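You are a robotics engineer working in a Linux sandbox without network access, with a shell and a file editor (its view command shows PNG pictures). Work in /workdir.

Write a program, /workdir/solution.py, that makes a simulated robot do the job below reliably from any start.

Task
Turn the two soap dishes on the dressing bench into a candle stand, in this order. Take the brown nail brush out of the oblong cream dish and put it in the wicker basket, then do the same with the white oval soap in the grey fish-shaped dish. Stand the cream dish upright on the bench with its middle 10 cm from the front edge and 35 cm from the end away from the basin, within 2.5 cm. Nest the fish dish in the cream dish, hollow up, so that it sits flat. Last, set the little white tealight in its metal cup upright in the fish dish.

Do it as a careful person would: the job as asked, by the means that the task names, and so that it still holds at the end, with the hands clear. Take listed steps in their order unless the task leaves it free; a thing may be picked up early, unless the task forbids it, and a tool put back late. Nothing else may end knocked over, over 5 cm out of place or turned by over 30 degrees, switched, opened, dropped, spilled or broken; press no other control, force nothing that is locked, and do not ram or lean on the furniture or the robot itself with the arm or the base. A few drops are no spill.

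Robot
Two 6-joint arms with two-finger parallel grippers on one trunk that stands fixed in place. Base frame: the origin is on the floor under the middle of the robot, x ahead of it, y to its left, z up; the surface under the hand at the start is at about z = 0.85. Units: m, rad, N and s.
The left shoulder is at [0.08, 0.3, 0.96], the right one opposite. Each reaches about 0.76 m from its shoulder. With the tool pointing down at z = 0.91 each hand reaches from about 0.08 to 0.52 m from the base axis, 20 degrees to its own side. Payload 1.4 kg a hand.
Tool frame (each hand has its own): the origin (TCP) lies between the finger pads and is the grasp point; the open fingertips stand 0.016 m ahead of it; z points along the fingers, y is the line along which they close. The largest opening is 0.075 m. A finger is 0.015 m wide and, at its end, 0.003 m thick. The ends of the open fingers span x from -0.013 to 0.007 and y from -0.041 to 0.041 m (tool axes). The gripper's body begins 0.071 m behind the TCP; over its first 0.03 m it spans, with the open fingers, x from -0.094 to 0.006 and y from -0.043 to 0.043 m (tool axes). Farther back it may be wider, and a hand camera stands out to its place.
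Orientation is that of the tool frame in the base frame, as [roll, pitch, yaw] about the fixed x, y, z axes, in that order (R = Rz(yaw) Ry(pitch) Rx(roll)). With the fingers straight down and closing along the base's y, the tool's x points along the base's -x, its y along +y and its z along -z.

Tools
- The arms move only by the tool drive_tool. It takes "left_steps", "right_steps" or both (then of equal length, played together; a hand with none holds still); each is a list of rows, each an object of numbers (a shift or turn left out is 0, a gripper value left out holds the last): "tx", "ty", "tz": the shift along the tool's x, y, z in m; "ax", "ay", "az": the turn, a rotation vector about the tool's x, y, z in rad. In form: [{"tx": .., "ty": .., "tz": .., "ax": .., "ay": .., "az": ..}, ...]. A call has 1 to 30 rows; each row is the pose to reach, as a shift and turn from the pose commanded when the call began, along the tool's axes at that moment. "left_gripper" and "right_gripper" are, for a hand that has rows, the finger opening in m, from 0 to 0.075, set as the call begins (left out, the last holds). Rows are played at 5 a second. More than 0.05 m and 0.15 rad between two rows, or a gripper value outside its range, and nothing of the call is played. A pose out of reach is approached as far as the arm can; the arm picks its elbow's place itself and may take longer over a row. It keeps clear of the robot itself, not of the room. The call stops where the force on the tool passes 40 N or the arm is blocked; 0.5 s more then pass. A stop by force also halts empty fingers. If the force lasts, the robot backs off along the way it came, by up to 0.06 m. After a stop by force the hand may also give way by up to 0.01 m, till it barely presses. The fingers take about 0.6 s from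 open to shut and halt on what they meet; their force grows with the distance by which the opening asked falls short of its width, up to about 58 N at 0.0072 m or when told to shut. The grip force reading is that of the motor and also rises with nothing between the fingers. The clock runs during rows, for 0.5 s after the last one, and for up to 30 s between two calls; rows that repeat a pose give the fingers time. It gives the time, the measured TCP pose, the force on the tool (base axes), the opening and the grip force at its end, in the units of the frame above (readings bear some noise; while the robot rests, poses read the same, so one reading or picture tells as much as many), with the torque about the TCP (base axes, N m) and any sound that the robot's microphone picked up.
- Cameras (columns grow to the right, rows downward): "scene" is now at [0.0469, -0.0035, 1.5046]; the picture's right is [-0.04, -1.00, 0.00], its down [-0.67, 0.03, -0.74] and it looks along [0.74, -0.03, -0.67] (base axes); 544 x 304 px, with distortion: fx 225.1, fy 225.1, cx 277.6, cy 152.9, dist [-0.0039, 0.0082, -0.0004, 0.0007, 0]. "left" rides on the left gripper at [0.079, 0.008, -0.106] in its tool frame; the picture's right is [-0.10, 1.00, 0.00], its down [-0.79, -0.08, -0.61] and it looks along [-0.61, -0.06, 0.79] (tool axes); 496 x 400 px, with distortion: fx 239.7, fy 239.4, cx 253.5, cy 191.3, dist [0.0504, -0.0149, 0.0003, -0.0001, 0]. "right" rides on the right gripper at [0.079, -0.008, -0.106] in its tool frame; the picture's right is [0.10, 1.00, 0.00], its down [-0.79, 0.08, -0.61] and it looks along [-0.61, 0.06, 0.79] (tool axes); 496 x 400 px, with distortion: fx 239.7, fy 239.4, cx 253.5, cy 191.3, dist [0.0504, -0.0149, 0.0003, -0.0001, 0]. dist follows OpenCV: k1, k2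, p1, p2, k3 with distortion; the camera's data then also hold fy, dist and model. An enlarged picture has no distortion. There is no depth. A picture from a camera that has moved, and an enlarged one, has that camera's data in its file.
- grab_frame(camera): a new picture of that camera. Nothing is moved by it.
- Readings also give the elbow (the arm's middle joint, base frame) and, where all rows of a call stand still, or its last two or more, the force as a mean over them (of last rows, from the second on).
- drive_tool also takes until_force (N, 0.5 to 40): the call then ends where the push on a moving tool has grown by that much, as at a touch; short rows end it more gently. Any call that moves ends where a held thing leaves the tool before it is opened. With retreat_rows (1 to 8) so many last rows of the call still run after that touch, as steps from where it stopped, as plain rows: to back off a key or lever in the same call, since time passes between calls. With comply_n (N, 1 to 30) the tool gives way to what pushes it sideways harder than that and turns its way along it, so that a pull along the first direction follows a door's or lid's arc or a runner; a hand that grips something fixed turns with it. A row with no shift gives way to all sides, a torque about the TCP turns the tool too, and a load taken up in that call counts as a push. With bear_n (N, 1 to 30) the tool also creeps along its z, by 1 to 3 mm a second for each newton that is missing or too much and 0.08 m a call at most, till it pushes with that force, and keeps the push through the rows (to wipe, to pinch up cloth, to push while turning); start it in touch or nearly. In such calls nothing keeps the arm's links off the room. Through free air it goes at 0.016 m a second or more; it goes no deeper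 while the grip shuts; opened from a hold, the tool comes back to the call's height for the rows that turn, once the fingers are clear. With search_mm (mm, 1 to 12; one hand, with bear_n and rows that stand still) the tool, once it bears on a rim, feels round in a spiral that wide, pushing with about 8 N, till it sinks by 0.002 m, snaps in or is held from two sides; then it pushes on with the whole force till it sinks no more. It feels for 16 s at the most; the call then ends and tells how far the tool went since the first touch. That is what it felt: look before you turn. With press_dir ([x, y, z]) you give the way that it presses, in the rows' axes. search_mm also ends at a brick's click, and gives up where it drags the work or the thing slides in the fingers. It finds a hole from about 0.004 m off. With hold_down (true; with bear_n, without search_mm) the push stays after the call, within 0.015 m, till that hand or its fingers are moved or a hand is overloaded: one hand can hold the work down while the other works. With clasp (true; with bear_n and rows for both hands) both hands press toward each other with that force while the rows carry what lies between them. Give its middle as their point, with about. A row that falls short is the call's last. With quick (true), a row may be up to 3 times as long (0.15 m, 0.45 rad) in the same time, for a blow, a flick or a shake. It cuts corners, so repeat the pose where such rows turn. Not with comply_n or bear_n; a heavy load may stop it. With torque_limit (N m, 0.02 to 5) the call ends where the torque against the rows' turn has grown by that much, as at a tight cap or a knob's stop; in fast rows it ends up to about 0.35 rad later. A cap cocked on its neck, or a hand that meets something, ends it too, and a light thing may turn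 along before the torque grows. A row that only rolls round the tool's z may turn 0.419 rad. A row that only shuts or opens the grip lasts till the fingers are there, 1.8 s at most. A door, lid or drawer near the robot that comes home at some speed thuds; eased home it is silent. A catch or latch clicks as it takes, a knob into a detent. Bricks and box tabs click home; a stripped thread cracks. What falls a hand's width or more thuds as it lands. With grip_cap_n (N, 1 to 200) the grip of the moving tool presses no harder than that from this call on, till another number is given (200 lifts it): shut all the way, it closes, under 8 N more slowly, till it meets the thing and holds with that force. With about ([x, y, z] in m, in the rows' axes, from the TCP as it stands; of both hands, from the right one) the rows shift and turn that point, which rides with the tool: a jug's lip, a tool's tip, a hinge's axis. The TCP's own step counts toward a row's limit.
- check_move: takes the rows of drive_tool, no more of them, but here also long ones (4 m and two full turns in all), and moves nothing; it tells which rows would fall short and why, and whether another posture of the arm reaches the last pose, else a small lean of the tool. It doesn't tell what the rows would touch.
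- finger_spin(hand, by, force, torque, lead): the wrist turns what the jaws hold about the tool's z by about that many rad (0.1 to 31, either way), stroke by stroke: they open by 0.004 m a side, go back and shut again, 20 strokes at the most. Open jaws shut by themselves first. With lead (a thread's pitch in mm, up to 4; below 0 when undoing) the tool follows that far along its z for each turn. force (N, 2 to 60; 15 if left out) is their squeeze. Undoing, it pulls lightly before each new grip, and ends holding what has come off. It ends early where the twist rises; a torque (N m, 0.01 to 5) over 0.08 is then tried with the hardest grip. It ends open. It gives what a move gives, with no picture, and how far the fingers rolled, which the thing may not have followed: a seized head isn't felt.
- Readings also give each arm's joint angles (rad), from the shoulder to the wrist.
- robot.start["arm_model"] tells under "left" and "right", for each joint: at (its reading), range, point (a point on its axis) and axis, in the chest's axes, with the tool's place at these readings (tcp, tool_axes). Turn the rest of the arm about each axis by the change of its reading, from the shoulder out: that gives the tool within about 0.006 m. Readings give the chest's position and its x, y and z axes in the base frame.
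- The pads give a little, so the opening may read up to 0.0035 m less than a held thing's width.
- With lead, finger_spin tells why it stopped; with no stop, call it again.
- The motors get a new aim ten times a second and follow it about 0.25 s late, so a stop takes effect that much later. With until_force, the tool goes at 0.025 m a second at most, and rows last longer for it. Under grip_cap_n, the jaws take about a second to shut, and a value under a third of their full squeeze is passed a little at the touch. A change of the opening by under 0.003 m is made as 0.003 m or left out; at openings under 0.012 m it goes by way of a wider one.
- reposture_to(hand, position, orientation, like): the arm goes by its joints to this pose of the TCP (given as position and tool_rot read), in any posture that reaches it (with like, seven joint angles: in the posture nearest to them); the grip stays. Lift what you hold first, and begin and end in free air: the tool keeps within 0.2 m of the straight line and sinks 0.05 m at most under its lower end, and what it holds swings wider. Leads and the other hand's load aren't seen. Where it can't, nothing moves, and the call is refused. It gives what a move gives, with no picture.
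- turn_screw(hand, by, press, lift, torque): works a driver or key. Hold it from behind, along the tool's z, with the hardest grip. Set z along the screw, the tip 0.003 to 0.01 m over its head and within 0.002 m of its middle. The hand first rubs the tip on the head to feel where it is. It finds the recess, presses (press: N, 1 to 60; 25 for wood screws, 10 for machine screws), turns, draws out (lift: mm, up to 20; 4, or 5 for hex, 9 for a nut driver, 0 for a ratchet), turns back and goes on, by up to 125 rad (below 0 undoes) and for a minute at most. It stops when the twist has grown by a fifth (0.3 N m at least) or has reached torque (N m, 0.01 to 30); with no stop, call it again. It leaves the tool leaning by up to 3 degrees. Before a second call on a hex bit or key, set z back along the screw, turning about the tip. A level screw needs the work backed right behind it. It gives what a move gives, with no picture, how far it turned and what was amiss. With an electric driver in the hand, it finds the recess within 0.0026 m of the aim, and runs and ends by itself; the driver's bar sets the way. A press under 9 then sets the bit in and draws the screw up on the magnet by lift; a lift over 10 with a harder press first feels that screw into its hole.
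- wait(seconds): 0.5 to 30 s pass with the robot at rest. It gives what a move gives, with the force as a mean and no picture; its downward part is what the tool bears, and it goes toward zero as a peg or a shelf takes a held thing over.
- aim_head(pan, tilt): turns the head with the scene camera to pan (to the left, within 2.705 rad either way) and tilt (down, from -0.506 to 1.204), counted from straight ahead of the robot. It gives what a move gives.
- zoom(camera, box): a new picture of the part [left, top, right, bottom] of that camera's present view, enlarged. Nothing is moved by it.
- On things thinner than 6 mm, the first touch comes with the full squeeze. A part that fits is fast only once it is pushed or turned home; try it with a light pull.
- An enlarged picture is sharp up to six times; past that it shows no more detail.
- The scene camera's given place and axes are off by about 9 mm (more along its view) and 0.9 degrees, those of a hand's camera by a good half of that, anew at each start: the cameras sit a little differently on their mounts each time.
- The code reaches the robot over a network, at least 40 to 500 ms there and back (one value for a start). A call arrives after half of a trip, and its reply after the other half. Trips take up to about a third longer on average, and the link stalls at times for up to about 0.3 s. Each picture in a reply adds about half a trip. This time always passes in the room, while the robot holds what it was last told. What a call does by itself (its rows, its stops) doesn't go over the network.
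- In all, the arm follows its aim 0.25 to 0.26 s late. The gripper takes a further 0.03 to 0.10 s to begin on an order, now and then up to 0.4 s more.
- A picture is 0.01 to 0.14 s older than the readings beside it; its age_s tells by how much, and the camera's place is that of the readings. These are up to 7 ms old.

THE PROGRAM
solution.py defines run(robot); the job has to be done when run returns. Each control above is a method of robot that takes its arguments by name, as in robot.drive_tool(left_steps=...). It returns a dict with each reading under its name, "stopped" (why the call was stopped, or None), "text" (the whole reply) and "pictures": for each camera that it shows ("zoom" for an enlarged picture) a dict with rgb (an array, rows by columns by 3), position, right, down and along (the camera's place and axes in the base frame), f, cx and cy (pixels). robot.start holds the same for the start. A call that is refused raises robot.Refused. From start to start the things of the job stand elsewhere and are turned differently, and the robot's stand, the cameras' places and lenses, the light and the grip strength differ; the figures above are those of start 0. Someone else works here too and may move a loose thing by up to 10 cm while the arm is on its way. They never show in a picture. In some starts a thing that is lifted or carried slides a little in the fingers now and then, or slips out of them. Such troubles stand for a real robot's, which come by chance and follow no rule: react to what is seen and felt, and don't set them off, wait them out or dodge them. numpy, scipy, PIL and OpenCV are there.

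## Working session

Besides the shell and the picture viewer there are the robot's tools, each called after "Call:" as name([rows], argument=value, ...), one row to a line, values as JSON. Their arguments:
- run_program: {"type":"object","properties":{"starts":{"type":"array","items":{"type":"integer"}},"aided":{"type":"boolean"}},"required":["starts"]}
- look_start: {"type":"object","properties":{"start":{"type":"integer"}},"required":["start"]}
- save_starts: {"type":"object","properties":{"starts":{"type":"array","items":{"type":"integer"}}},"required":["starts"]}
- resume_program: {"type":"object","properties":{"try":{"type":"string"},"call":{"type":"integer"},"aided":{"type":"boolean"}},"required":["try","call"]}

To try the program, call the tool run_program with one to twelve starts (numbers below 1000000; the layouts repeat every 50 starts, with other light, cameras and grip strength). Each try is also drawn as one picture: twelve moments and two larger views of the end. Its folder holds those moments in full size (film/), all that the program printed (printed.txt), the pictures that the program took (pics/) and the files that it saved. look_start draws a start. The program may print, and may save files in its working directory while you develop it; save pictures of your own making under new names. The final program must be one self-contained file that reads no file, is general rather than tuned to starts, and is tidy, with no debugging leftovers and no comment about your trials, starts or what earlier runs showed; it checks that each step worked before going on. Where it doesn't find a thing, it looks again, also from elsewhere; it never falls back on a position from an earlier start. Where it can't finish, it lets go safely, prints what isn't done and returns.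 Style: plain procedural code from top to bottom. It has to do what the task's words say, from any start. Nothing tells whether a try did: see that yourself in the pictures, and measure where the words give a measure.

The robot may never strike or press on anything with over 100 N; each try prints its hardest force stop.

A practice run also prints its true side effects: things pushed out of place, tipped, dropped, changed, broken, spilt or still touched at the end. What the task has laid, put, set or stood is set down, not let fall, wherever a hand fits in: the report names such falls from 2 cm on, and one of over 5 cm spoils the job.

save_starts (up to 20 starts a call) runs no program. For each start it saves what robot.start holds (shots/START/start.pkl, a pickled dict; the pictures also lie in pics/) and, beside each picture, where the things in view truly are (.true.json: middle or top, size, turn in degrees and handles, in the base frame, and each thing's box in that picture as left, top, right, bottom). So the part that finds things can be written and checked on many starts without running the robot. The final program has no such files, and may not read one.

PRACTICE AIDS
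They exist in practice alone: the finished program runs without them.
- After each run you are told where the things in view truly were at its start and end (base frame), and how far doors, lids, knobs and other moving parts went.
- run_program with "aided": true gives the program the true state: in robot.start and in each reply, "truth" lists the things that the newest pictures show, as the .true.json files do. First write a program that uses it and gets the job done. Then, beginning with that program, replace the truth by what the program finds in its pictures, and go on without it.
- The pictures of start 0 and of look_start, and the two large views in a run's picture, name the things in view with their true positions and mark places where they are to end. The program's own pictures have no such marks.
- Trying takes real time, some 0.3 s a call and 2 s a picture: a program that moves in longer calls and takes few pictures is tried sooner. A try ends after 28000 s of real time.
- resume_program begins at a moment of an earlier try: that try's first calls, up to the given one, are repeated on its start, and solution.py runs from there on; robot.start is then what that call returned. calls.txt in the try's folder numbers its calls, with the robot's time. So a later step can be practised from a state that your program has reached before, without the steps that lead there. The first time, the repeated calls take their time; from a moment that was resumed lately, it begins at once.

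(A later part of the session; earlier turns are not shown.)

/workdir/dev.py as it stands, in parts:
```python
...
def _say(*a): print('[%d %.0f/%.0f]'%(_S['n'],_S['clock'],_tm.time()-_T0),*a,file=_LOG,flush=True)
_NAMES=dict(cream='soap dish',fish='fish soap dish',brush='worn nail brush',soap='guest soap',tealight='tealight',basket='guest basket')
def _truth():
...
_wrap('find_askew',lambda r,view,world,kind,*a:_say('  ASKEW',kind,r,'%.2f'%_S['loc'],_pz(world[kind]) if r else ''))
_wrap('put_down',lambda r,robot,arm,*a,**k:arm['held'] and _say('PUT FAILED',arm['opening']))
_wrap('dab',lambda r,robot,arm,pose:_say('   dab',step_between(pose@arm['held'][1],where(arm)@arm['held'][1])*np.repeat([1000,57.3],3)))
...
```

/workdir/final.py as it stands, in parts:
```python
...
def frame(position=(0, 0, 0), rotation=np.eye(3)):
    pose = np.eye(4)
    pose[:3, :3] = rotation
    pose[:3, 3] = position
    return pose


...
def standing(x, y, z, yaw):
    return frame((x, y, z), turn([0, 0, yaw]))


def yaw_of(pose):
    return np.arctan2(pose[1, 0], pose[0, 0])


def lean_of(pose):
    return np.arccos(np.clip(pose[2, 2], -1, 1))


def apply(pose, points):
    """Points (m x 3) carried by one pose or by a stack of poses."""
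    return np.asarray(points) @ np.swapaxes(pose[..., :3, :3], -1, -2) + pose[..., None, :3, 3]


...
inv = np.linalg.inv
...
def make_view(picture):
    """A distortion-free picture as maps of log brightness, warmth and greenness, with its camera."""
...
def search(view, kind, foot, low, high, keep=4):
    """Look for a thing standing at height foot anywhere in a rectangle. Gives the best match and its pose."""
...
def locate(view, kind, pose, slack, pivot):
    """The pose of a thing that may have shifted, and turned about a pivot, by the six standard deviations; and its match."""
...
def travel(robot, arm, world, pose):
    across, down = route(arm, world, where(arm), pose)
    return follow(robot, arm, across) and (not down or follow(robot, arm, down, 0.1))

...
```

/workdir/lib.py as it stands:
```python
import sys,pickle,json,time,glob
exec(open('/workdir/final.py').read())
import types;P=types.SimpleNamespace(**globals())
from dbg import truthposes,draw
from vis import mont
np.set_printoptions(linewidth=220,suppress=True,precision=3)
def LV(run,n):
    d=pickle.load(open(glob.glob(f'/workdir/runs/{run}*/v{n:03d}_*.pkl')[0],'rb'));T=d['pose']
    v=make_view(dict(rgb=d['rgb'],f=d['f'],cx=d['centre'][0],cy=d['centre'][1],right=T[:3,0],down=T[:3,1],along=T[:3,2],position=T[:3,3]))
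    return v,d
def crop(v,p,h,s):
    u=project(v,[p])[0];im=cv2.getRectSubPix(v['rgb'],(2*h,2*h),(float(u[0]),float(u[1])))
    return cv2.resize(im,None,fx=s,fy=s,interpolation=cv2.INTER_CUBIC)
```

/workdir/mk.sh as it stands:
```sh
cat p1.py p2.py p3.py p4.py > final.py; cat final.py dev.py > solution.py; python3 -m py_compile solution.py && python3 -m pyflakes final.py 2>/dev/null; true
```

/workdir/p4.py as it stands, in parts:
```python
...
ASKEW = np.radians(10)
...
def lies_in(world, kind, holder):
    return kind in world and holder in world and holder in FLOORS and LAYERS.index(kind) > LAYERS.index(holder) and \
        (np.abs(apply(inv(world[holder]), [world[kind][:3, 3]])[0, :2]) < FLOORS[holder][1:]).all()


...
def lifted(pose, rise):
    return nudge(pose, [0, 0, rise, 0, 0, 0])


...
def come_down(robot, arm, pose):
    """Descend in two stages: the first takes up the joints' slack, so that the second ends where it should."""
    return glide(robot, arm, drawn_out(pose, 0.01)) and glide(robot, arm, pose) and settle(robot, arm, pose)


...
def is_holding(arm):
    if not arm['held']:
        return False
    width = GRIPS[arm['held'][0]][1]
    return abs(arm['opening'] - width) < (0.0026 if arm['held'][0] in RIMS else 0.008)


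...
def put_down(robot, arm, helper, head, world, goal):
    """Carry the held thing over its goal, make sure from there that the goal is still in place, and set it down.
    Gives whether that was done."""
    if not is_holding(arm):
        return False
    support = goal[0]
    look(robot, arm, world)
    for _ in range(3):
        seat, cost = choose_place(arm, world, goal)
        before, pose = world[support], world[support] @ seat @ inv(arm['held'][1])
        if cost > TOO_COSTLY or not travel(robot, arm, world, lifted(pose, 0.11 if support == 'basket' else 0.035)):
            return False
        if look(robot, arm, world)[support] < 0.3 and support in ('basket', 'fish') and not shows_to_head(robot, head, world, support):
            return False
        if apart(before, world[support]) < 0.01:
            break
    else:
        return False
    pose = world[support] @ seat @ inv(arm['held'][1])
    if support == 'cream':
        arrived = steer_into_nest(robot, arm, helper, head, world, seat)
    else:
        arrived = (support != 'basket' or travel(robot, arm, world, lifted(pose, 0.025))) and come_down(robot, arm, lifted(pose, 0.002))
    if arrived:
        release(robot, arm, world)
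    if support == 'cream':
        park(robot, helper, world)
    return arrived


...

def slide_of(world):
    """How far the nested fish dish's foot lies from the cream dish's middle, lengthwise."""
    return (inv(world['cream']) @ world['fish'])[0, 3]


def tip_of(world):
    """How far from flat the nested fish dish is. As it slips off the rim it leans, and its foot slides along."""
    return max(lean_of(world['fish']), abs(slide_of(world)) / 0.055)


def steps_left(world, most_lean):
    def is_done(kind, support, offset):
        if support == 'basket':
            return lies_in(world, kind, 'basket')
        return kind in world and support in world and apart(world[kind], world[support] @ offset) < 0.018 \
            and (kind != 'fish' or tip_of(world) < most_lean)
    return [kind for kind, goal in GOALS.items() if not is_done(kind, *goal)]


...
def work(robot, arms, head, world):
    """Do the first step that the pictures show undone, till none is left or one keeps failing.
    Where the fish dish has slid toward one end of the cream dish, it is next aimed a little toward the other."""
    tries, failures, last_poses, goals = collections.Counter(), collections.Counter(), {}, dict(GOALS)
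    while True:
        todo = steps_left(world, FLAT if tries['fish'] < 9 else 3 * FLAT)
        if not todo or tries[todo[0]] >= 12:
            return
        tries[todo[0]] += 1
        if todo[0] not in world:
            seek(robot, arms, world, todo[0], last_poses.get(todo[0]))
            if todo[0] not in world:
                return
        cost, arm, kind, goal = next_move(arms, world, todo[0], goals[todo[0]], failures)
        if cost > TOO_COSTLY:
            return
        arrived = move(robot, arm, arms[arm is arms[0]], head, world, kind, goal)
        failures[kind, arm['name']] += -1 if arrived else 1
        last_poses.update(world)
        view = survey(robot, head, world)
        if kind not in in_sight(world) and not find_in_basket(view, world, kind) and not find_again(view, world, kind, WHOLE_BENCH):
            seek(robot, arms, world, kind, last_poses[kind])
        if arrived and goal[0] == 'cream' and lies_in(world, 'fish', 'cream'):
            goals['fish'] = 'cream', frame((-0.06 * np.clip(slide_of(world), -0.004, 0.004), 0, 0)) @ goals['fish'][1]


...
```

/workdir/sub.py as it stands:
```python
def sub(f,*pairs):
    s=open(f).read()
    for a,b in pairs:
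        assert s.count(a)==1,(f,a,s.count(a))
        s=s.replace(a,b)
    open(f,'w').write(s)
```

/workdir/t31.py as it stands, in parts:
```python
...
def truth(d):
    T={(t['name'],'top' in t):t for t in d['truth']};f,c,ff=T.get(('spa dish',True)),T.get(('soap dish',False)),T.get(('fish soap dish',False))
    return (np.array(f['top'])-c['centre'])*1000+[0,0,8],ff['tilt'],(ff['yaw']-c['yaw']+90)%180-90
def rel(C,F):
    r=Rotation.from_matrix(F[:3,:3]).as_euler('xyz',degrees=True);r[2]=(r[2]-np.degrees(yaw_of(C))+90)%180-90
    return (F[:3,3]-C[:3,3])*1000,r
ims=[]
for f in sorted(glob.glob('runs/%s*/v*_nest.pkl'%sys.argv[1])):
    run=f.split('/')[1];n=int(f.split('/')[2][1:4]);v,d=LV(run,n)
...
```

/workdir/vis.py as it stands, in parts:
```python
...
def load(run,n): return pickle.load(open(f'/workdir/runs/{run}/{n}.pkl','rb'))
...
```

```bash
cd /workdir; export OMP_NUM_THREADS=1 OPENBLAS_NUM_THREADS=1; cat > t35.py <<'EOF'
exec(open('t31.py').read().split('ims=[]')[0])
R=[]
for f in sorted(sum((glob.glob('runs/%s*/v*_nest.pkl'%a) for a in sys.argv[1:]),[])):
    d=pickle.load(open(f,'rb'));T=d['pose']
    if not os.path.exists(f.replace('nest','head')) : continue
    try: tr=truth(d)
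    except Exception: continue
    v=make_view(dict(rgb=d['rgb'],f=d['f'],cx=d['centre'][0],cy=d['centre'][1],right=T[:3,0],down=T[:3,1],along=T[:3,2],position=T[:3,3]))
    C=d['world']['cream'];F=standing(*d['fish'][:2,3],0.864,yaw_of(d['fish']));row=[]
    for slack in ([0.004, 0.004, 0.001, 0.03, 0.1, 0.05],[0.006,0.008,0.001,0.2,0.15,0.1]):
        F2,m=locate(v,'fish',F,np.array(slack),apply(F,[[0,0,0.029]])[0]);p,r=rel(C,F2)
        row+=[np.degrees(lean_of(F2)),r[0],r[1],(inv(C)@F2)[0,3]*1000]
    R.append((tr[1],f[5:22],lies_in(d['world'],'tealight','fish'),tr[0],np.array(row)))
for r in sorted(R,key=lambda r:r[0]):
    if r[0]<6: print(r[0],r[1],'T' if r[2] else ' ',r[3][:2],r[4][:4],r[4][4:])
EOF
sed -i '1a import os' t35.py; python3 t35.py 026 027 029 031 033 035
```

```text
0 026_start316/v167   [-1.  1.] [1.8 1.1 1.4 1. ] [2.1 1.4 1.5 1. ]
0 026_start316/v196 T [-1.  1.] [1.6 0.9 1.3 0.9] [1.8 1.2 1.3 0.9]
0 027_start330/v356   [ 0. -1.] [1.3 1.2 0.6 0.9] [1.5 1.4 0.6 0.8]
0 027_start351/v169   [0. 3.] [ 0.6  0.2  0.5 -0.4] [ 0.6  0.3  0.5 -0.4]
0 027_start351/v196 T [0. 3.] [ 0.6  0.3  0.5 -0.4] [ 0.6  0.3  0.5 -0.4]
0 027_start372/v171   [ 0. -2.] [ 1.4  1.4 -0.1  0.2] [ 1.7  1.7 -0.   0.2]
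0 027_start372/v200 T [ 0. -2.] [1.4 1.4 0.2 0.1] [1.7 1.7 0.2 0.1]
0 031_start337/v216   [ 0. -2.] [ 0.8  0.3  0.7 -0.5] [ 0.9  0.6  0.7 -0.5]
0 033_start323/v320   [ 0. -2.] [ 1.4 -0.7  1.2 -1.4] [ 1.5 -0.9  1.2 -1.4]
0 033_start337/v160   [0. 1.] [0.8 0.1 0.8 0.6] [1.  0.3 0.9 0.8]
0 033_start337/v244   [ 0. -1.] [0.5 0.  0.5 0.3] [ 0.6 -0.1  0.6  0.3]
0 033_start358/v214   [0. 1.] [ 1.2  0.8  0.9 -0.7] [ 1.3  1.   0.9 -0.7]
0 033_start358/v343   [0. 2.] [ 0.9  0.8  0.4 -0.4] [ 1.1  1.   0.4 -0.4]
1 026_start302/v181   [-1.  2.] [ 1.1 -0.2  1.1 -0.8] [ 1.1 -0.2  1.1 -0.7]
1 026_start302/v209 T [-1.  2.] [ 1.  -0.3  1.  -0.5] [ 1.  -0.3  1.  -0.5]
1 026_start309/v133   [ 0. -2.] [1.2 0.4 1.1 1. ] [1.2 0.5 1.1 1. ]
1 026_start309/v165 T [ 0. -2.] [1.1 0.3 1.  0.9] [1.2 0.  1.2 1.1]
1 027_start344/v207   [0. 2.] [ 1.3  0.7  1.1 -1.2] [ 1.3  0.7  1.1 -1.2]
1 027_start344/v234 T [0. 2.] [ 1.4  0.9  1.1 -1.2] [ 1.6  1.1  1.1 -1.2]
1 027_start365/v174   [-1.  2.] [ 0.7  0.3  0.6 -0.3] [ 0.9  0.5  0.8 -0.6]
1 027_start365/v201 T [-1.  2.] [ 1.6  1.3  0.9 -0.5] [ 1.8  1.6  0.9 -0.6]
1 027_start379/v195   [ 1. -2.] [ 0.4 -0.2  0.3 -0.5] [ 0.4 -0.3  0.3 -0.5]
1 027_start379/v225 T [ 1. -2.] [ 0.5 -0.3  0.3 -0.5] [ 0.5 -0.4  0.3 -0.5]
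1 031_start323/v448   [0. 3.] [2.1 0.3 2.1 1.9] [2.1 0.4 2.1 1.9]
1 033_start323/v167   [ 1. -2.] [ 1.4 -1.4  0.5 -0.8] [ 1.6 -1.6  0.5 -0.8]
1 033_start330/v197   [0. 0.] [ 0.4  0.1 -0.4  0.3] [ 0.4  0.1 -0.4  0.3]
1 033_start358/v287   [0. 0.] [ 0.5 -0.   0.5 -0.5] [ 0.7 -0.2  0.6 -0.5]
1 035_start330/v324   [ 0. -1.] [ 0.7  0.2 -0.7  0.4] [ 0.7  0.3 -0.6  0.4]
1 035_start330/v382   [ 1. -1.] [ 1.8  1.6 -0.7  0.6] [ 2.1  2.  -0.6  0.5]
1 035_start330/v413 T [ 1. -1.] [ 1.7  1.5 -0.7  0.6] [ 2.   1.8 -0.7  0.6]
2 027_start358/v185   [0. 0.] [ 1.6 -1.4 -0.8  0.4] [ 1.8 -1.6 -0.8  0.4]
2 027_start358/v212 T [0. 0.] [ 1.4 -1.3 -0.6  0.3] [ 1.7 -1.6 -0.6  0.4]
2 035_start330/v353 T [ 0. -1.] [ 3.   3.  -0.6  0.3] [ 3.3  3.2 -0.6  0.5]
3 033_start358/v162   [ 0. -1.] [ 2.9  2.8  0.9 -0.5] [ 3.4  3.3  0.9 -0.5]
4 031_start323/v268   [-4. -2.] [ 5.8 -0.2  5.8  6.6] [ 5.8 -0.1  5.8  6.6]
5 026_start323/v172   [6. 1.] [ 3.4 -0.5 -3.4  3.8] [ 3.3 -0.6 -3.2  3.6]
5 026_start323/v220   [5. 0.] [ 2.8 -0.3 -2.8  2.5] [ 2.8 -0.4 -2.8  2.4]
5 026_start323/v247 T [5. 0.] [ 2.7 -0.2 -2.7  2.4] [ 2.8 -0.4 -2.7  2.4]
5 027_start330/v269   [-4. -2.] [ 4.6 -0.5  4.5  6.3] [ 4.7 -0.6  4.6  6.5]
5 027_start337/v158   [-4.  0.] [ 5.3  0.8  5.2 -6.4] [ 5.3  1.1  5.2 -6.4]
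5 027_start337/v178   [-4.  0.] [ 5.5 -1.1  5.4 -6.5] [ 5.6 -1.2  5.5 -6.6]
5 027_start337/v211   [5. 1.] [ 3.1  0.8 -3.   2.7] [ 3.2  0.8 -3.1  2.9]
5 027_start337/v262   [ 5. -1.] [ 3.4 -0.1 -3.4  3.2] [ 3.5 -0.3 -3.5  3.2]
5 027_start337/v292 T [ 5. -1.] [ 3.5 -0.1 -3.5  3.1] [ 3.6 -0.4 -3.5  3.1]
5 027_start379/v150   [ 5. -1.] [ 3.7  0.3 -3.7  3.6] [ 3.9 -0.2 -3.9  3.7]
5 031_start330/v176   [-5. -2.] [ 4.9  0.3  4.9 -6.6] [ 4.9  0.3  4.9 -6.5]
5 031_start330/v284   [5. 0.] [ 3.5  1.  -3.3  2.8] [ 3.5  1.1 -3.3  2.7]
5 031_start337/v151   [-4.  1.] [ 5.   0.4  4.9 -6.1] [ 5.1  0.6  5.1 -6.1]
5 031_start337/v269   [-5.  0.] [ 5.1  0.5  5.1 -6.2] [ 5.1  0.7  5.  -6.2]
5 031_start358/v204   [-5.  0.] [5.  0.9 5.  6.7] [5.  1.1 4.9 6.6]
5 031_start358/v378   [-5. -2.] [5.7 0.2 5.7 7.4] [5.8 0.3 5.7 7.4]
5 033_start323/v222   [5. 1.] [ 2.7  0.3 -2.7  2.3] [ 2.7  0.3 -2.7  2.3]
5 033_start337/v198   [5. 0.] [ 3.3  0.3 -3.3 -3.2] [ 3.3  0.5 -3.2 -3.1]
5 033_start337/v295   [-5.  1.] [ 5.5 -0.   5.5  6.8] [ 5.6 -0.   5.6  6.8]
5 035_start330/v208   [ 6. -1.] [ 4.   1.4 -3.7  3.5] [ 4.2  1.9 -3.7  3.6]
5 035_start330/v258   [-4.  2.] [ 4.5  1.8  4.1 -5.5] [ 4.7  2.2  4.2 -5.5]
5 035_start330/v281   [0. 7.] [ 5.2  5.1  0.8 -0.6] [ 6.4  6.4  0.3 -0. ]
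```

```bash
cd /workdir; export OMP_NUM_THREADS=1 OPENBLAS_NUM_THREADS=1; python3 - <<'EOF'
from sub import sub
s=open('p4.py').read()
a=s.index('def slide_of');b=s.index('def steps_left')
s=s[:a]+'''def tip_of(world):
    """How far from flat the nested fish dish is. To the head's camera a level one seems to lean away a little."""
    away, aside = world['fish'][:2, 2]
    return max(abs(away - 0.01), 0.75 * abs(aside))


'''+s[b:]
open('p4.py','w').write(s)
sub('p4.py',
("""            goals['fish'] = 'cream', frame((-0.06 * np.clip(slide_of(world), -0.004, 0.004), 0, 0)) @ goals['fish'][1]""",
"""            slide = np.clip((inv(world['cream']) @ world['fish'])[0, 3], -0.004, 0.004)
            goals['fish'] = 'cream', frame((-0.06 * slide, 0, 0)) @ goals['fish'][1]"""),
("""            and (kind != 'fish' or tip_of(world) < most_lean)""",
"""            and (kind != 'fish' or tip_of(world) < most_lean * (1.25 if lies_in(world, 'tealight', 'fish') else 1))"""),
("""        arrived = (support != 'basket' or travel(robot, arm, world, lifted(pose, 0.025))) and come_down(robot, arm, lifted(pose, 0.002))
""","""        arrived = (support != 'basket' or travel(robot, arm, world, lifted(pose, 0.025))) \\
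            and come_down(robot, arm, lifted(pose, 0.004 if support == 'fish' else 0.002))
"""))
sub('dev.py',("lambda r,robot,arm,*a,**k:arm['held'] and _say('PUT FAILED'","lambda r,robot,arm,h,head,w,goal:arm['held'] and (goal[0]!='bench' or is_holding(arm) or goal[1][1,3]==-0.35) and _say('PUT FAILED'"))
EOF
sh mk.sh; cat > rep.py <<'EOF'
import sys,re,glob
for f in sorted(sum((glob.glob('runs/%s*/log.txt'%a) for a in sys.argv[1:]),[])):
    o=[]
    for l in open(f):
        l=re.sub(r' +',' ',l.strip()).replace('[ ','[');w=l.split()
        if 'MOVE' in l: o.append('%s:%s-%s>%s'%(w[0][1:],w[3][:3],w[4][0],w[5][:3]))
        elif re.search(r'PICK \w+ False',l): o.append('MISS(%s)'%w[5])
        elif 'left the tool' in l: o.append('SLIP')
        elif '!!' in l: o.append('!!'+l[l.index('!!')+2:][:70])
        elif re.search('PUT F|SEEK|ASKEW|HEADCHECK|Error|mount failed',l): o.append('_'.join(w[2:5])[:30])
        elif ' end ' in l: o.append('| %ss sim %s'%(w[1].split('/')[0],w[3]))
    print(f[5:17],' '.join(o))
EOF
```

```text
(no output)
```

Call:
run_program(starts=[402,404,405,406,410,411,413,417,418,419,420,424], aided=true)

```text
start 402: the program ran to its end; ended at 380 s after 195 calls; force stops 0; side effects: none; picture: runs/036_start402/film.png
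truly, at the start (base frame, m): worn nail brush middle [0.51, -0.08, 0.876], turned 180.0 degrees; guest basket top [0.7, 0.06, 0.858], turned -90.0 degrees; guest soap middle [0.51, 0.2, 0.871], turned -180.0 degrees; soap dish middle [0.51, -0.08, 0.862], turned 180.0 degrees; dressing bench top top [0.79, -0.36, 0.85], turned -180.0 degrees; fish soap dish middle [0.499, 0.2, 0.865], turned 180.0 degrees; soap dish top [0.51, -0.08, 0.86], turned 180.0 degrees; tealight middle [0.623, -0.181, 0.858], turned -126.0 degrees; spa dish top [0.51, 0.2, 0.854], turned 180.0 degrees; bench top left drawer middle [0.624, 0.171, 0.634], slid to 0.0 (shut 0.0, open 0.43); guest basket middle [0.7, 0.06, 0.9], turned -90.0 degrees; comb middle [0.79, -0.49, 0.852], turned 174.0 degrees; face cloth middle [0.839, -0.266, 0.853], its own corners [[0.997, -0.111, 0.853], [0.695, -0.108, 0.853], [0.687, -0.412, 0.853], [0.989, -0.414, 0.853]], 100% lying open; linen cupboard left door middle [0.434, -0.205, 0.449], turned to 0.0 degrees (shut 0.0, open 100.0)
truly, at the end (base frame, m): worn nail brush middle [0.685, 0.1, 0.871], turned 178.0 degrees; guest basket top [0.7, 0.06, 0.858], turned -90.0 degrees; guest soap middle [0.707, -0.004, 0.875], turned -155.0 degrees; soap dish middle [0.5, 0.062, 0.862], turned 180.0 degrees; dressing bench top top [0.79, -0.36, 0.85], turned -180.0 degrees; fish soap dish middle [0.489, 0.062, 0.88], turned 180.0 degrees; soap dish top [0.5, 0.062, 0.86], turned 180.0 degrees; tealight middle [0.498, 0.066, 0.877], turned -48.0 degrees; spa dish top [0.5, 0.062, 0.869], turned 180.0 degrees
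truly, parts that move: bench top left drawer slides from 0 (shut) to 430 (open) mm: 0 at the start, 0 to 0 on the way, 0 at the end; linen cupboard left door turns from 0 (shut) to 100 (open) degrees: 0 at the start, 0 to 0 on the way, 0 at the end; towel warmer switch turns from -7 (shut) to 7 (open) degrees: -7 at the start, -7 to -7 on the way, -7 at the end; towel warmer door turns from 0 (shut) to 110 (open) degrees: 0 at the start, 0 to 0 on the way, 0 at the end

start 404: the program ran to its end; ended at 372 s after 189 calls; force stops 0; side effects: none; picture: runs/036_start404/film.png
truly, at the start (base frame, m): worn nail brush middle [0.46, -0.13, 0.876], turned 180.0 degrees; guest basket top [0.65, 0.01, 0.858], turned -90.0 degrees; guest soap middle [0.46, 0.15, 0.871], turned -180.0 degrees; soap dish middle [0.46, -0.13, 0.862], turned 180.0 degrees; fish soap dish middle [0.449, 0.15, 0.865], turned 180.0 degrees; soap dish top [0.46, -0.13, 0.86], turned 180.0 degrees; tealight middle [0.519, -0.271, 0.858], turned -167.0 degrees; spa dish top [0.46, 0.15, 0.854], turned 180.0 degrees; bench top left drawer middle [0.574, 0.121, 0.634], slid to 0.0 (shut 0.0, open 0.43); guest basket middle [0.65, 0.01, 0.9], turned -90.0 degrees; face cloth middle [0.789, -0.316, 0.853], its own corners [[0.947, -0.161, 0.853], [0.645, -0.158, 0.853], [0.637, -0.462, 0.853], [0.939, -0.464, 0.853]], 100% lying open; comb middle [0.74, -0.54, 0.852], turned 174.0 degrees; linen cupboard left door middle [0.384, -0.255, 0.449], turned to 0.0 degrees (shut 0.0, open 100.0)
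truly, at the end (base frame, m): worn nail brush middle [0.631, 0.073, 0.871], turned 171.0 degrees; guest basket top [0.65, 0.01, 0.858], turned -90.0 degrees; guest soap middle [0.696, -0.039, 0.875], turned 99.0 degrees; soap dish middle [0.45, 0.013, 0.862], turned 178.0 degrees; dressing bench top top [0.74, -0.41, 0.85], turned -180.0 degrees; fish soap dish middle [0.439, 0.011, 0.88], turned 178.0 degrees; soap dish top [0.45, 0.013, 0.86], turned 178.0 degrees; tealight middle [0.45, 0.013, 0.877], turned -81.0 degrees; spa dish top [0.45, 0.01, 0.869], turned 178.0 degrees; towel warmer switch middle [0.478, 0.58, 0.834], turned to -7.0 degrees (shut -7.0, open 7.0); towel warmer door middle [0.477, 0.729, 0.999], turned to 0.0 degrees (shut 0.0, open 110.0)
truly, parts that move: bench top left drawer slides from 0 (shut) to 430 (open) mm: 0 at the start, 0 to 0 on the way, 0 at the end; linen cupboard left door turns from 0 (shut) to 100 (open) degrees: 0 at the start, 0 to 0 on the way, 0 at the end; towel warmer door turns from 0 (shut) to 110 (open) degrees: 0 at the start, 0 to 0 on the way, 0 at the end; towel warmer switch turns from -7 (shut) to 7 (open) degrees: -7 at the start, -7 to -7 on the way, -7 at the end

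start 405: the program ran to its end; ended at 518 s after 231 calls; force stops 0; side effects: none; picture: runs/036_start405/film.png
truly, at the start (base frame, m): worn nail brush middle [0.41, -0.08, 0.876], turned 180.0 degrees; guest basket top [0.624, 0.058, 0.858], turned 84.0 degrees; guest soap middle [0.41, 0.2, 0.871], turned -180.0 degrees; soap dish middle [0.41, -0.08, 0.862], turned 180.0 degrees; dressing bench top top [0.69, -0.36, 0.85], turned -180.0 degrees; fish soap dish middle [0.399, 0.2, 0.865], turned 180.0 degrees; soap dish top [0.41, -0.08, 0.86], turned 180.0 degrees; tealight middle [0.493, -0.292, 0.858], turned 15.0 degrees; spa dish top [0.41, 0.2, 0.854], turned 180.0 degrees; bench top left drawer middle [0.524, 0.171, 0.634], slid to 0.0 (shut 0.0, open 0.43); guest basket middle [0.624, 0.058, 0.9], turned 84.0 degrees; face cloth middle [0.739, -0.266, 0.853], its own corners [[0.897, -0.111, 0.853], [0.595, -0.108, 0.853], [0.587, -0.412, 0.853], [0.889, -0.414, 0.853]], 100% lying open; comb middle [0.69, -0.49, 0.852], turned 174.0 degrees; hairbrush middle [0.7, -0.591, 0.87], turned -168.0 degrees
truly, at the end (base frame, m): worn nail brush middle [0.613, 0.121, 0.871], turned -180.0 degrees; guest basket top [0.624, 0.058, 0.858], turned 84.0 degrees; guest soap middle [0.604, 0.023, 0.875], turned 175.0 degrees; soap dish middle [0.399, 0.061, 0.862], turned 178.0 degrees; dressing bench top top [0.69, -0.36, 0.85], turned -180.0 degrees; fish soap dish middle [0.388, 0.061, 0.88], turned 178.0 degrees; soap dish top [0.399, 0.061, 0.86], turned 178.0 degrees; tealight middle [0.4, 0.065, 0.877], turned 104.0 degrees; spa dish top [0.399, 0.061, 0.869], turned 178.0 degrees; towel warmer door middle [0.427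, 0.779, 0.999], turned to 0.0 degrees (shut 0.0, open 110.0)
truly, parts that move: bench top left drawer slides from 0 (shut) to 430 (open) mm: 0 at the start, 0 to 0 on the way, 0 at the end; towel warmer door turns from 0 (shut) to 110 (open) degrees: 0 at the start, 0 to 0 on the way, 0 at the end; towel warmer switch turns from -7 (shut) to 7 (open) degrees: -7 at the start, -7 to -7 on the way, -7 at the end; linen cupboard left door turns from 0 (shut) to 100 (open) degrees: 0 at the start, 0 to 0 on the way, 0 at the end

start 406: the program ran to its end; ended at 407 s after 177 calls; force stops 0; side effects: none; picture: runs/036_start406/film.png
truly, at the start (base frame, m): worn nail brush middle [0.41, -0.13, 0.876], turned 180.0 degrees; guest basket top [0.6, 0.01, 0.858], turned -90.0 degrees; guest soap middle [0.41, 0.15, 0.871], turned -180.0 degrees; soap dish middle [0.41, -0.13, 0.862], turned 180.0 degrees; fish soap dish middle [0.399, 0.15, 0.865], turned 180.0 degrees; soap dish top [0.41, -0.13, 0.86], turned 180.0 degrees; tealight middle [0.412, -0.285, 0.858], turned -158.0 degrees; spa dish top [0.41, 0.15, 0.854], turned 180.0 degrees; bench top left drawer middle [0.524, 0.121, 0.634], slid to 0.0 (shut 0.0, open 0.43); face cloth middle [0.739, -0.316, 0.853], its own corners [[0.897, -0.161, 0.853], [0.595, -0.158, 0.853], [0.587, -0.462, 0.853], [0.889, -0.464, 0.853]], 100% lying open; guest basket middle [0.6, 0.01, 0.9], turned -90.0 degrees; comb middle [0.69, -0.54, 0.852], turned 174.0 degrees; linen cupboard left door middle [0.334, -0.255, 0.449], turned to 0.0 degrees (shut 0.0, open 100.0); towel warmer door middle [0.427, 0.729, 0.999], turned to 0.0 degrees (shut 0.0, open 110.0)
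truly, at the end (base frame, m): worn nail brush middle [0.591, -0.046, 0.871], turned -177.0 degrees; guest basket top [0.6, 0.01, 0.858], turned -90.0 degrees; guest soap middle [0.571, 0.056, 0.875], turned -174.0 degrees; soap dish middle [0.401, 0.01, 0.862], turned 178.0 degrees; dressing bench top top [0.69, -0.41, 0.85], turned -180.0 degrees; fish soap dish middle [0.391, 0.012, 0.88], turned 177.0 degrees; soap dish top [0.401, 0.01, 0.86], turned 178.0 degrees; tealight middle [0.401, 0.013, 0.877], turned -67.0 degrees; spa dish top [0.402, 0.011, 0.869], turned 177.0 degrees; towel warmer door middle [0.427, 0.729, 0.999], turned to 0.0 degrees (shut 0.0, open 110.0)
truly, parts that move: bench top left drawer slides from 0 (shut) to 430 (open) mm: 0 at the start, 0 to 0 on the way, 0 at the end; linen cupboard left door turns from 0 (shut) to 100 (open) degrees: 0 at the start, 0 to 0 on the way, 0 at the end; towel warmer door turns from 0 (shut) to 110 (open) degrees: 0 at the start, 0 to 0 on the way, 0 at the end; towel warmer switch turns from -7 (shut) to 7 (open) degrees: -7 at the start, -7 to -7 on the way, -7 at the end

start 410: the program ran to its end; ended at 348 s after 167 calls; force stops 0; side effects: none; picture: runs/036_start410/film.png
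truly, at the start (base frame, m): worn nail brush middle [0.46, -0.08, 0.876], turned 180.0 degrees; guest basket top [0.698, 0.081, 0.858], turned -91.0 degrees; guest soap middle [0.46, 0.2, 0.871], turned -180.0 degrees; soap dish middle [0.46, -0.08, 0.862], turned 180.0 degrees; dressing bench top top [0.74, -0.36, 0.85], turned -180.0 degrees; fish soap dish middle [0.449, 0.2, 0.865], turned 180.0 degrees; soap dish top [0.46, -0.08, 0.86], turned 180.0 degrees; tealight middle [0.498, -0.25, 0.858], turned -122.0 degrees; spa dish top [0.46, 0.2, 0.854], turned 180.0 degrees; bench top left drawer middle [0.574, 0.171, 0.634], slid to 0.0 (shut 0.0, open 0.43); guest basket middle [0.698, 0.081, 0.9], turned -91.0 degrees; comb middle [0.74, -0.49, 0.852], turned 174.0 degrees; face cloth middle [0.789, -0.266, 0.853], its own corners [[0.947, -0.111, 0.853], [0.645, -0.108, 0.853], [0.637, -0.412, 0.853], [0.939, -0.414, 0.853]], 100% lying open; hairbrush middle [0.75, -0.591, 0.87], turned -168.0 degrees; linen cupboard left door middle [0.384, -0.205, 0.449], turned to 0.0 degrees (shut 0.0, open 100.0)
truly, at the end (base frame, m): worn nail brush middle [0.676, 0.115, 0.871], turned -177.0 degrees; guest basket top [0.698, 0.081, 0.858], turned -91.0 degrees; guest soap middle [0.7, 0.011, 0.875], turned -145.0 degrees; soap dish middle [0.451, 0.059, 0.862], turned 179.0 degrees; dressing bench top top [0.74, -0.36, 0.85], turned -180.0 degrees; fish soap dish middle [0.441, 0.059, 0.88], turned 179.0 degrees; soap dish top [0.451, 0.059, 0.86], turned 179.0 degrees; tealight middle [0.451, 0.064, 0.877], turned -47.0 degrees; spa dish top [0.451, 0.059, 0.869], turned 179.0 degrees; towel warmer switch middle [0.478, 0.63, 0.834], turned to -7.0 degrees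 (shut -7.0, open 7.0); towel warmer door middle [0.477, 0.779, 0.999], turned to 0.0 degrees (shut 0.0, open 110.0)
truly, parts that move: bench top left drawer slides from 0 (shut) to 430 (open) mm: 0 at the start, 0 to 0 on the way, 0 at the end; linen cupboard left door turns from 0 (shut) to 100 (open) degrees: 0 at the start, 0 to 0 on the way, 0 at the end; towel warmer door turns from 0 (shut) to 110 (open) degrees: 0 at the start, 0 to 0 on the way, 0 at the end; towel warmer switch turns from -7 (shut) to 7 (open) degrees: -7 at the start, -7 to -7 on the way, -7 at the end

start 411: the program ran to its end; ended at 333 s after 166 calls; force stops 0; side effects: none; picture: runs/036_start411/film.png
truly, at the start (base frame, m): worn nail brush middle [0.41, -0.13, 0.876], turned 180.0 degrees; guest basket top [0.62, 0.036, 0.858], turned -98.0 degrees; guest soap middle [0.41, 0.15, 0.871], turned -180.0 degrees; soap dish middle [0.41, -0.13, 0.862], turned 180.0 degrees; fish soap dish middle [0.399, 0.15, 0.865], turned 180.0 degrees; soap dish top [0.41, -0.13, 0.86], turned 180.0 degrees; tealight middle [0.504, -0.34, 0.858], turned 141.0 degrees; spa dish top [0.41, 0.15, 0.854], turned 180.0 degrees; towel warmer switch middle [0.428, 0.58, 0.834], turned to -7.0 degrees (shut -7.0, open 7.0); bench top left drawer middle [0.524, 0.121, 0.634], slid to 0.0 (shut 0.0, open 0.43); face cloth middle [0.739, -0.316, 0.853], its own corners [[0.897, -0.161, 0.853], [0.595, -0.158, 0.853], [0.587, -0.462, 0.853], [0.889, -0.464, 0.853]], 100% lying open; guest basket middle [0.62, 0.036, 0.9], turned -98.0 degrees; comb middle [0.69, -0.54, 0.852], turned 174.0 degrees; towel warmer door middle [0.427, 0.729, 0.999], turned to 0.0 degrees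 (shut 0.0, open 110.0); hairbrush middle [0.7, -0.641, 0.87], turned -168.0 degrees; linen cupboard left door middle [0.334, -0.255, 0.449], turned to 0.0 degrees (shut 0.0, open 100.0)
truly, at the end (base frame, m): worn nail brush middle [0.615, 0.103, 0.871], turned 169.0 degrees; guest basket top [0.62, 0.036, 0.858], turned -98.0 degrees; guest soap middle [0.645, 0.014, 0.875], turned -106.0 degrees; soap dish middle [0.403, 0.012, 0.862], turned 178.0 degrees; dressing bench top top [0.69, -0.41, 0.85], turned -180.0 degrees; fish soap dish middle [0.392, 0.012, 0.879], turned 179.0 degrees; soap dish top [0.403, 0.012, 0.86], turned 178.0 degrees; tealight middle [0.405, 0.016, 0.877], turned -118.0 degrees; spa dish top [0.403, 0.012, 0.869], turned 179.0 degrees; towel warmer door middle [0.427, 0.729, 0.999], turned to 0.0 degrees (shut 0.0, open 110.0)
truly, parts that move: towel warmer switch turns from -7 (shut) to 7 (open) degrees: -7 at the start, -7 to -7 on the way, -7 at the end; bench top left drawer slides from 0 (shut) to 430 (open) mm: 0 at the start, 0 to 0 on the way, 0 at the end; towel warmer door turns from 0 (shut) to 110 (open) degrees: 0 at the start, 0 to 0 on the way, 0 at the end; linen cupboard left door turns from 0 (shut) to 100 (open) degrees: 0 at the start, 0 to 0 on the way, 0 at the end

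start 413: the program ran to its end; ended at 434 s after 234 calls; force stops 0; side effects: none; picture: runs/036_start413/film.png
truly, at the start (base frame, m): worn nail brush middle [0.51, -0.08, 0.876], turned 180.0 degrees; guest basket top [0.732, 0.095, 0.858], turned 95.0 degrees; guest soap middle [0.51, 0.2, 0.871], turned -180.0 degrees; soap dish middle [0.51, -0.08, 0.862], turned 180.0 degrees; dressing bench top top [0.79, -0.36, 0.85], turned -180.0 degrees; fish soap dish middle [0.499, 0.2, 0.865], turned 180.0 degrees; soap dish top [0.51, -0.08, 0.86], turned 180.0 degrees; tealight middle [0.611, -0.311, 0.858], turned 16.0 degrees; spa dish top [0.51, 0.2, 0.854], turned 180.0 degrees; bench top left drawer middle [0.624, 0.171, 0.634], slid to 0.0 (shut 0.0, open 0.43); guest basket middle [0.732, 0.095, 0.9], turned 95.0 degrees; comb middle [0.79, -0.49, 0.852], turned 174.0 degrees; face cloth middle [0.839, -0.266, 0.853], its own corners [[0.997, -0.111, 0.853], [0.695, -0.108, 0.853], [0.687, -0.412, 0.853], [0.989, -0.414, 0.853]], 100% lying open; linen cupboard left door middle [0.434, -0.205, 0.449], turned to 0.0 degrees (shut 0.0, open 100.0)
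truly, at the end (base frame, m): worn nail brush middle [0.703, 0.116, 0.871], turned -175.0 degrees; guest basket top [0.73, 0.095, 0.858], turned 95.0 degrees; guest soap middle [0.752, 0.18, 0.875], turned 107.0 degrees; soap dish middle [0.497, 0.06, 0.862], turned 179.0 degrees; dressing bench top top [0.79, -0.36, 0.85], turned -180.0 degrees; fish soap dish middle [0.486, 0.059, 0.88], turned 180.0 degrees; soap dish top [0.497, 0.06, 0.86], turned 179.0 degrees; tealight middle [0.495, 0.063, 0.877], turned 100.0 degrees; spa dish top [0.497, 0.059, 0.869], turned 180.0 degrees; towel warmer switch middle [0.528, 0.63, 0.834], turned to -7.0 degrees (shut -7.0, open 7.0)
truly, parts that move: bench top left drawer slides from 0 (shut) to 430 (open) mm: 0 at the start, 0 to 0 on the way, 0 at the end; linen cupboard left door turns from 0 (shut) to 100 (open) degrees: 0 at the start, 0 to 0 on the way, 0 at the end; towel warmer switch turns from -7 (shut) to 7 (open) degrees: -7 at the start, -7 to -7 on the way, -7 at the end; towel warmer door turns from 0 (shut) to 110 (open) degrees: 0 at the start, 0 to 0 on the way, 0 at the end

start 417: the program ran to its end; ended at 362 s after 166 calls; force stops 0; side effects: none; picture: runs/036_start417/film.png
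truly, at the start (base frame, m): worn nail brush middle [0.41, -0.08, 0.876], turned 180.0 degrees; guest basket top [0.6, 0.06, 0.858], turned -90.0 degrees; guest soap middle [0.41, 0.2, 0.871], turned -180.0 degrees; soap dish middle [0.41, -0.08, 0.862], turned 180.0 degrees; dressing bench top top [0.69, -0.36, 0.85], turned -180.0 degrees; fish soap dish middle [0.399, 0.2, 0.865], turned 180.0 degrees; soap dish top [0.41, -0.08, 0.86], turned 180.0 degrees; tealight middle [0.531, -0.191, 0.858], turned -117.0 degrees; spa dish top [0.41, 0.2, 0.854], turned 180.0 degrees; bench top left drawer middle [0.524, 0.171, 0.634], slid to 0.0 (shut 0.0, open 0.43); guest basket middle [0.6, 0.06, 0.9], turned -90.0 degrees; face cloth middle [0.739, -0.266, 0.853], its own corners [[0.897, -0.111, 0.853], [0.595, -0.108, 0.853], [0.587, -0.412, 0.853], [0.889, -0.414, 0.853]], 100% lying open; comb middle [0.69, -0.49, 0.852], turned 174.0 degrees; hairbrush middle [0.7, -0.591, 0.87], turned -168.0 degrees
truly, at the end (base frame, m): worn nail brush middle [0.588, 0.126, 0.871], turned 177.0 degrees; guest basket top [0.6, 0.06, 0.858], turned -90.0 degrees; guest soap middle [0.582, 0.019, 0.875], turned -175.0 degrees; soap dish middle [0.398, 0.06, 0.862], turned 179.0 degrees; dressing bench top top [0.69, -0.36, 0.85], turned -180.0 degrees; fish soap dish middle [0.388, 0.059, 0.88], turned 178.0 degrees; soap dish top [0.398, 0.06, 0.86], turned 179.0 degrees; tealight middle [0.395, 0.062, 0.877], turned -28.0 degrees; spa dish top [0.398, 0.059, 0.869], turned 178.0 degrees; towel warmer switch middle [0.428, 0.63, 0.834], turned to -7.0 degrees (shut -7.0, open 7.0); towel warmer door middle [0.427, 0.779, 0.999], turned to 0.0 degrees (shut 0.0, open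 110.0)
truly, parts that move: bench top left drawer slides from 0 (shut) to 430 (open) mm: 0 at the start, 0 to 0 on the way, 0 at the end; towel warmer door turns from 0 (shut) to 110 (open) degrees: 0 at the start, 0 to 0 on the way, 0 at the end; towel warmer switch turns from -7 (shut) to 7 (open) degrees: -7 at the start, -7 to -7 on the way, -7 at the end; linen cupboard left door turns from 0 (shut) to 100 (open) degrees: 0 at the start, 0 to 0 on the way, 0 at the end

start 418: the program ran to its end; ended at 424 s after 205 calls; force stops 0; side effects: none; picture: runs/036_start418/film.png
truly, at the start (base frame, m): worn nail brush middle [0.46, -0.08, 0.876], turned 180.0 degrees; guest basket top [0.65, 0.06, 0.858], turned -90.0 degrees; guest soap middle [0.46, 0.2, 0.871], turned -180.0 degrees; soap dish middle [0.46, -0.08, 0.862], turned 180.0 degrees; dressing bench top top [0.74, -0.36, 0.85], turned -180.0 degrees; fish soap dish middle [0.449, 0.2, 0.865], turned 180.0 degrees; soap dish top [0.46, -0.08, 0.86], turned 180.0 degrees; tealight middle [0.589, -0.261, 0.858], turned -156.0 degrees; spa dish top [0.46, 0.2, 0.854], turned 180.0 degrees; bench top left drawer middle [0.574, 0.171, 0.634], slid to 0.0 (shut 0.0, open 0.43); guest basket middle [0.65, 0.06, 0.9], turned -90.0 degrees; comb middle [0.74, -0.49, 0.852], turned 174.0 degrees; face cloth middle [0.789, -0.266, 0.853], its own corners [[0.947, -0.111, 0.853], [0.645, -0.108, 0.853], [0.637, -0.412, 0.853], [0.939, -0.414, 0.853]], 100% lying open; hairbrush middle [0.75, -0.591, 0.87], turned -168.0 degrees; linen cupboard left door middle [0.384, -0.205, 0.449], turned to 0.0 degrees (shut 0.0, open 100.0)
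truly, at the end (base frame, m): worn nail brush middle [0.642, 0.114, 0.871], turned 179.0 degrees; guest basket top [0.65, 0.06, 0.858], turned -90.0 degrees; guest soap middle [0.643, 0.029, 0.875], turned -179.0 degrees; soap dish middle [0.451, 0.062, 0.862], turned 178.0 degrees; dressing bench top top [0.74, -0.36, 0.85], turned -180.0 degrees; fish soap dish middle [0.44, 0.062, 0.88], turned 178.0 degrees; soap dish top [0.451, 0.062, 0.86], turned 178.0 degrees; tealight middle [0.451, 0.066, 0.877], turned -71.0 degrees; spa dish top [0.451, 0.062, 0.869], turned 178.0 degrees; towel warmer switch middle [0.478, 0.63, 0.834], turned to -7.0 degrees (shut -7.0, open 7.0); towel warmer door middle [0.477, 0.779, 0.999], turned to 0.0 degrees (shut 0.0, open 110.0)
truly, parts that move: bench top left drawer slides from 0 (shut) to 430 (open) mm: 0 at the start, 0 to 0 on the way, 0 at the end; linen cupboard left door turns from 0 (shut) to 100 (open) degrees: 0 at the start, 0 to 0 on the way, 0 at the end; towel warmer door turns from 0 (shut) to 110 (open) degrees: 0 at the start, 0 to 0 on the way, 0 at the end; towel warmer switch turns from -7 (shut) to 7 (open) degrees: -7 at the start, -7 to -7 on the way, -7 at the end

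start 419: the program ran to its end; ended at 350 s after 183 calls; force stops 0; side effects: none; picture: runs/036_start419/film.png
truly, at the start (base frame, m): worn nail brush middle [0.41, -0.08, 0.876], turned 180.0 degrees; guest basket top [0.607, 0.053, 0.858], turned 91.0 degrees; guest soap middle [0.41, 0.2, 0.871], turned -180.0 degrees; soap dish middle [0.41, -0.08, 0.862], turned 180.0 degrees; dressing bench top top [0.69, -0.36, 0.85], turned -180.0 degrees; fish soap dish middle [0.399, 0.2, 0.865], turned 180.0 degrees; soap dish top [0.41, -0.08, 0.86], turned 180.0 degrees; tealight middle [0.529, -0.264, 0.858], turned -119.0 degrees; spa dish top [0.41, 0.2, 0.854], turned 180.0 degrees; bench top left drawer middle [0.524, 0.171, 0.634], slid to 0.0 (shut 0.0, open 0.43); guest basket middle [0.607, 0.053, 0.9], turned 91.0 degrees; face cloth middle [0.739, -0.266, 0.853], its own corners [[0.897, -0.111, 0.853], [0.595, -0.108, 0.853], [0.587, -0.412, 0.853], [0.889, -0.414, 0.853]], 100% lying open; hairbrush middle [0.7, -0.591, 0.87], turned -168.0 degrees
truly, at the end (base frame, m): worn nail brush middle [0.591, 0.115, 0.871], turned -178.0 degrees; guest basket top [0.607, 0.053, 0.858], turned 91.0 degrees; guest soap middle [0.589, 0.01, 0.875], turned -180.0 degrees; soap dish middle [0.399, 0.062, 0.862], turned 179.0 degrees; dressing bench top top [0.69, -0.36, 0.85], turned -180.0 degrees; fish soap dish middle [0.388, 0.062, 0.88], turned 178.0 degrees; soap dish top [0.399, 0.062, 0.86], turned 179.0 degrees; tealight middle [0.399, 0.065, 0.877], turned -34.0 degrees; spa dish top [0.399, 0.061, 0.869], turned 178.0 degrees; towel warmer door middle [0.427, 0.779, 0.999], turned to 0.0 degrees (shut 0.0, open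 110.0)
truly, parts that move: bench top left drawer slides from 0 (shut) to 430 (open) mm: 0 at the start, 0 to 0 on the way, 0 at the end; towel warmer door turns from 0 (shut) to 110 (open) degrees: 0 at the start, 0 to 0 on the way, 0 at the end; towel warmer switch turns from -7 (shut) to 7 (open) degrees: -7 at the start, -7 to -7 on the way, -7 at the end; linen cupboard left door turns from 0 (shut) to 100 (open) degrees: 0 at the start, 0 to 0 on the way, 0 at the end

start 420: the program ran to its end; ended at 382 s after 186 calls; force stops 0; side effects: none; picture: runs/036_start420/film.png
truly, at the start (base frame, m): worn nail brush middle [0.51, -0.13, 0.876], turned 180.0 degrees; guest basket top [0.7, 0.01, 0.858], turned -90.0 degrees; guest soap middle [0.51, 0.15, 0.871], turned -180.0 degrees; soap dish middle [0.51, -0.13, 0.862], turned 180.0 degrees; dressing bench top top [0.79, -0.41, 0.85], turned -180.0 degrees; fish soap dish middle [0.499, 0.15, 0.865], turned 180.0 degrees; soap dish top [0.51, -0.13, 0.86], turned 180.0 degrees; tealight middle [0.601, -0.288, 0.858], turned -34.0 degrees; spa dish top [0.51, 0.15, 0.854], turned 180.0 degrees; towel warmer switch middle [0.528, 0.58, 0.834], turned to -7.0 degrees (shut -7.0, open 7.0); bench top left drawer middle [0.624, 0.121, 0.634], slid to 0.0 (shut 0.0, open 0.43); guest basket middle [0.7, 0.01, 0.9], turned -90.0 degrees; face cloth middle [0.839, -0.316, 0.853], its own corners [[0.997, -0.161, 0.853], [0.695, -0.158, 0.853], [0.687, -0.462, 0.853], [0.989, -0.464, 0.853]], 100% lying open; linen cupboard left door middle [0.434, -0.255, 0.449], turned to 0.0 degrees (shut 0.0, open 100.0)
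truly, at the end (base frame, m): worn nail brush middle [0.69, -0.027, 0.871], turned -166.0 degrees; guest basket top [0.7, 0.01, 0.858], turned -90.0 degrees; guest soap middle [0.702, 0.06, 0.875], turned -170.0 degrees; soap dish middle [0.501, 0.011, 0.862], turned 179.0 degrees; dressing bench top top [0.79, -0.41, 0.85], turned -180.0 degrees; fish soap dish middle [0.49, 0.013, 0.88], turned 178.0 degrees; soap dish top [0.501, 0.011, 0.86], turned 179.0 degrees; tealight middle [0.503, 0.019, 0.877], turned 54.0 degrees; spa dish top [0.501, 0.012, 0.869], turned 178.0 degrees; towel warmer switch middle [0.528, 0.58, 0.834], turned to -7.0 degrees (shut -7.0, open 7.0); towel warmer door middle [0.527, 0.729, 0.999], turned to 0.0 degrees (shut 0.0, open 110.0)
truly, parts that move: towel warmer switch turns from -7 (shut) to 7 (open) degrees: -7 at the start, -7 to -7 on the way, -7 at the end; bench top left drawer slides from 0 (shut) to 430 (open) mm: 0 at the start, 0 to 0 on the way, 0 at the end; linen cupboard left door turns from 0 (shut) to 100 (open) degrees: 0 at the start, 0 to 0 on the way, 0 at the end; towel warmer door turns from 0 (shut) to 110 (open) degrees: 0 at the start, 0 to 0 on the way, 0 at the end

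start 424: the program ran to its end; ended at 326 s after 174 calls; force stops 0; side effects: none; picture: runs/036_start424/film.png
truly, at the start (base frame, m): worn nail brush middle [0.46, -0.08, 0.876], turned 180.0 degrees; guest basket top [0.682, 0.164, 0.858], turned -85.0 degrees; guest soap middle [0.46, 0.2, 0.871], turned -180.0 degrees; soap dish middle [0.46, -0.08, 0.862], turned 180.0 degrees; dressing bench top top [0.74, -0.36, 0.85], turned -180.0 degrees; fish soap dish middle [0.449, 0.2, 0.865], turned 180.0 degrees; soap dish top [0.46, -0.08, 0.86], turned 180.0 degrees; tealight middle [0.593, -0.16, 0.858], turned -24.0 degrees; spa dish top [0.46, 0.2, 0.854], turned 180.0 degrees; guest basket middle [0.682, 0.164, 0.9], turned -85.0 degrees; bench top left drawer middle [0.574, 0.171, 0.634], slid to 0.0 (shut 0.0, open 0.43); face cloth middle [0.789, -0.266, 0.853], its own corners [[0.947, -0.111, 0.853], [0.645, -0.108, 0.853], [0.637, -0.412, 0.853], [0.939, -0.414, 0.853]], 100% lying open; hairbrush middle [0.75, -0.591, 0.87], turned -168.0 degrees; linen cupboard left door middle [0.384, -0.205, 0.449], turned to 0.0 degrees (shut 0.0, open 100.0)
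truly, at the end (base frame, m): worn nail brush middle [0.66, 0.212, 0.871], turned -180.0 degrees; guest basket top [0.682, 0.164, 0.858], turned -85.0 degrees; guest soap middle [0.721, 0.131, 0.875], turned 102.0 degrees; soap dish middle [0.45, 0.061, 0.862], turned 180.0 degrees; dressing bench top top [0.74, -0.36, 0.85], turned -180.0 degrees; fish soap dish middle [0.44, 0.06, 0.88], turned -180.0 degrees; soap dish top [0.45, 0.061, 0.86], turned 180.0 degrees; tealight middle [0.45, 0.058, 0.877], turned 50.0 degrees; spa dish top [0.451, 0.06, 0.869], turned -180.0 degrees; towel warmer door middle [0.477, 0.779, 0.999], turned to 0.0 degrees (shut 0.0, open 110.0)
truly, parts that move: bench top left drawer slides from 0 (shut) to 430 (open) mm: 0 at the start, 0 to 0 on the way, 0 at the end; linen cupboard left door turns from 0 (shut) to 100 (open) degrees: 0 at the start, 0 to 0 on the way, 0 at the end; towel warmer door turns from 0 (shut) to 110 (open) degrees: 0 at the start, 0 to 0 on the way, 0 at the end; towel warmer switch turns from -7 (shut) to 7 (open) degrees: -7 at the start, -7 to -7 on the way, -7 at the end
```

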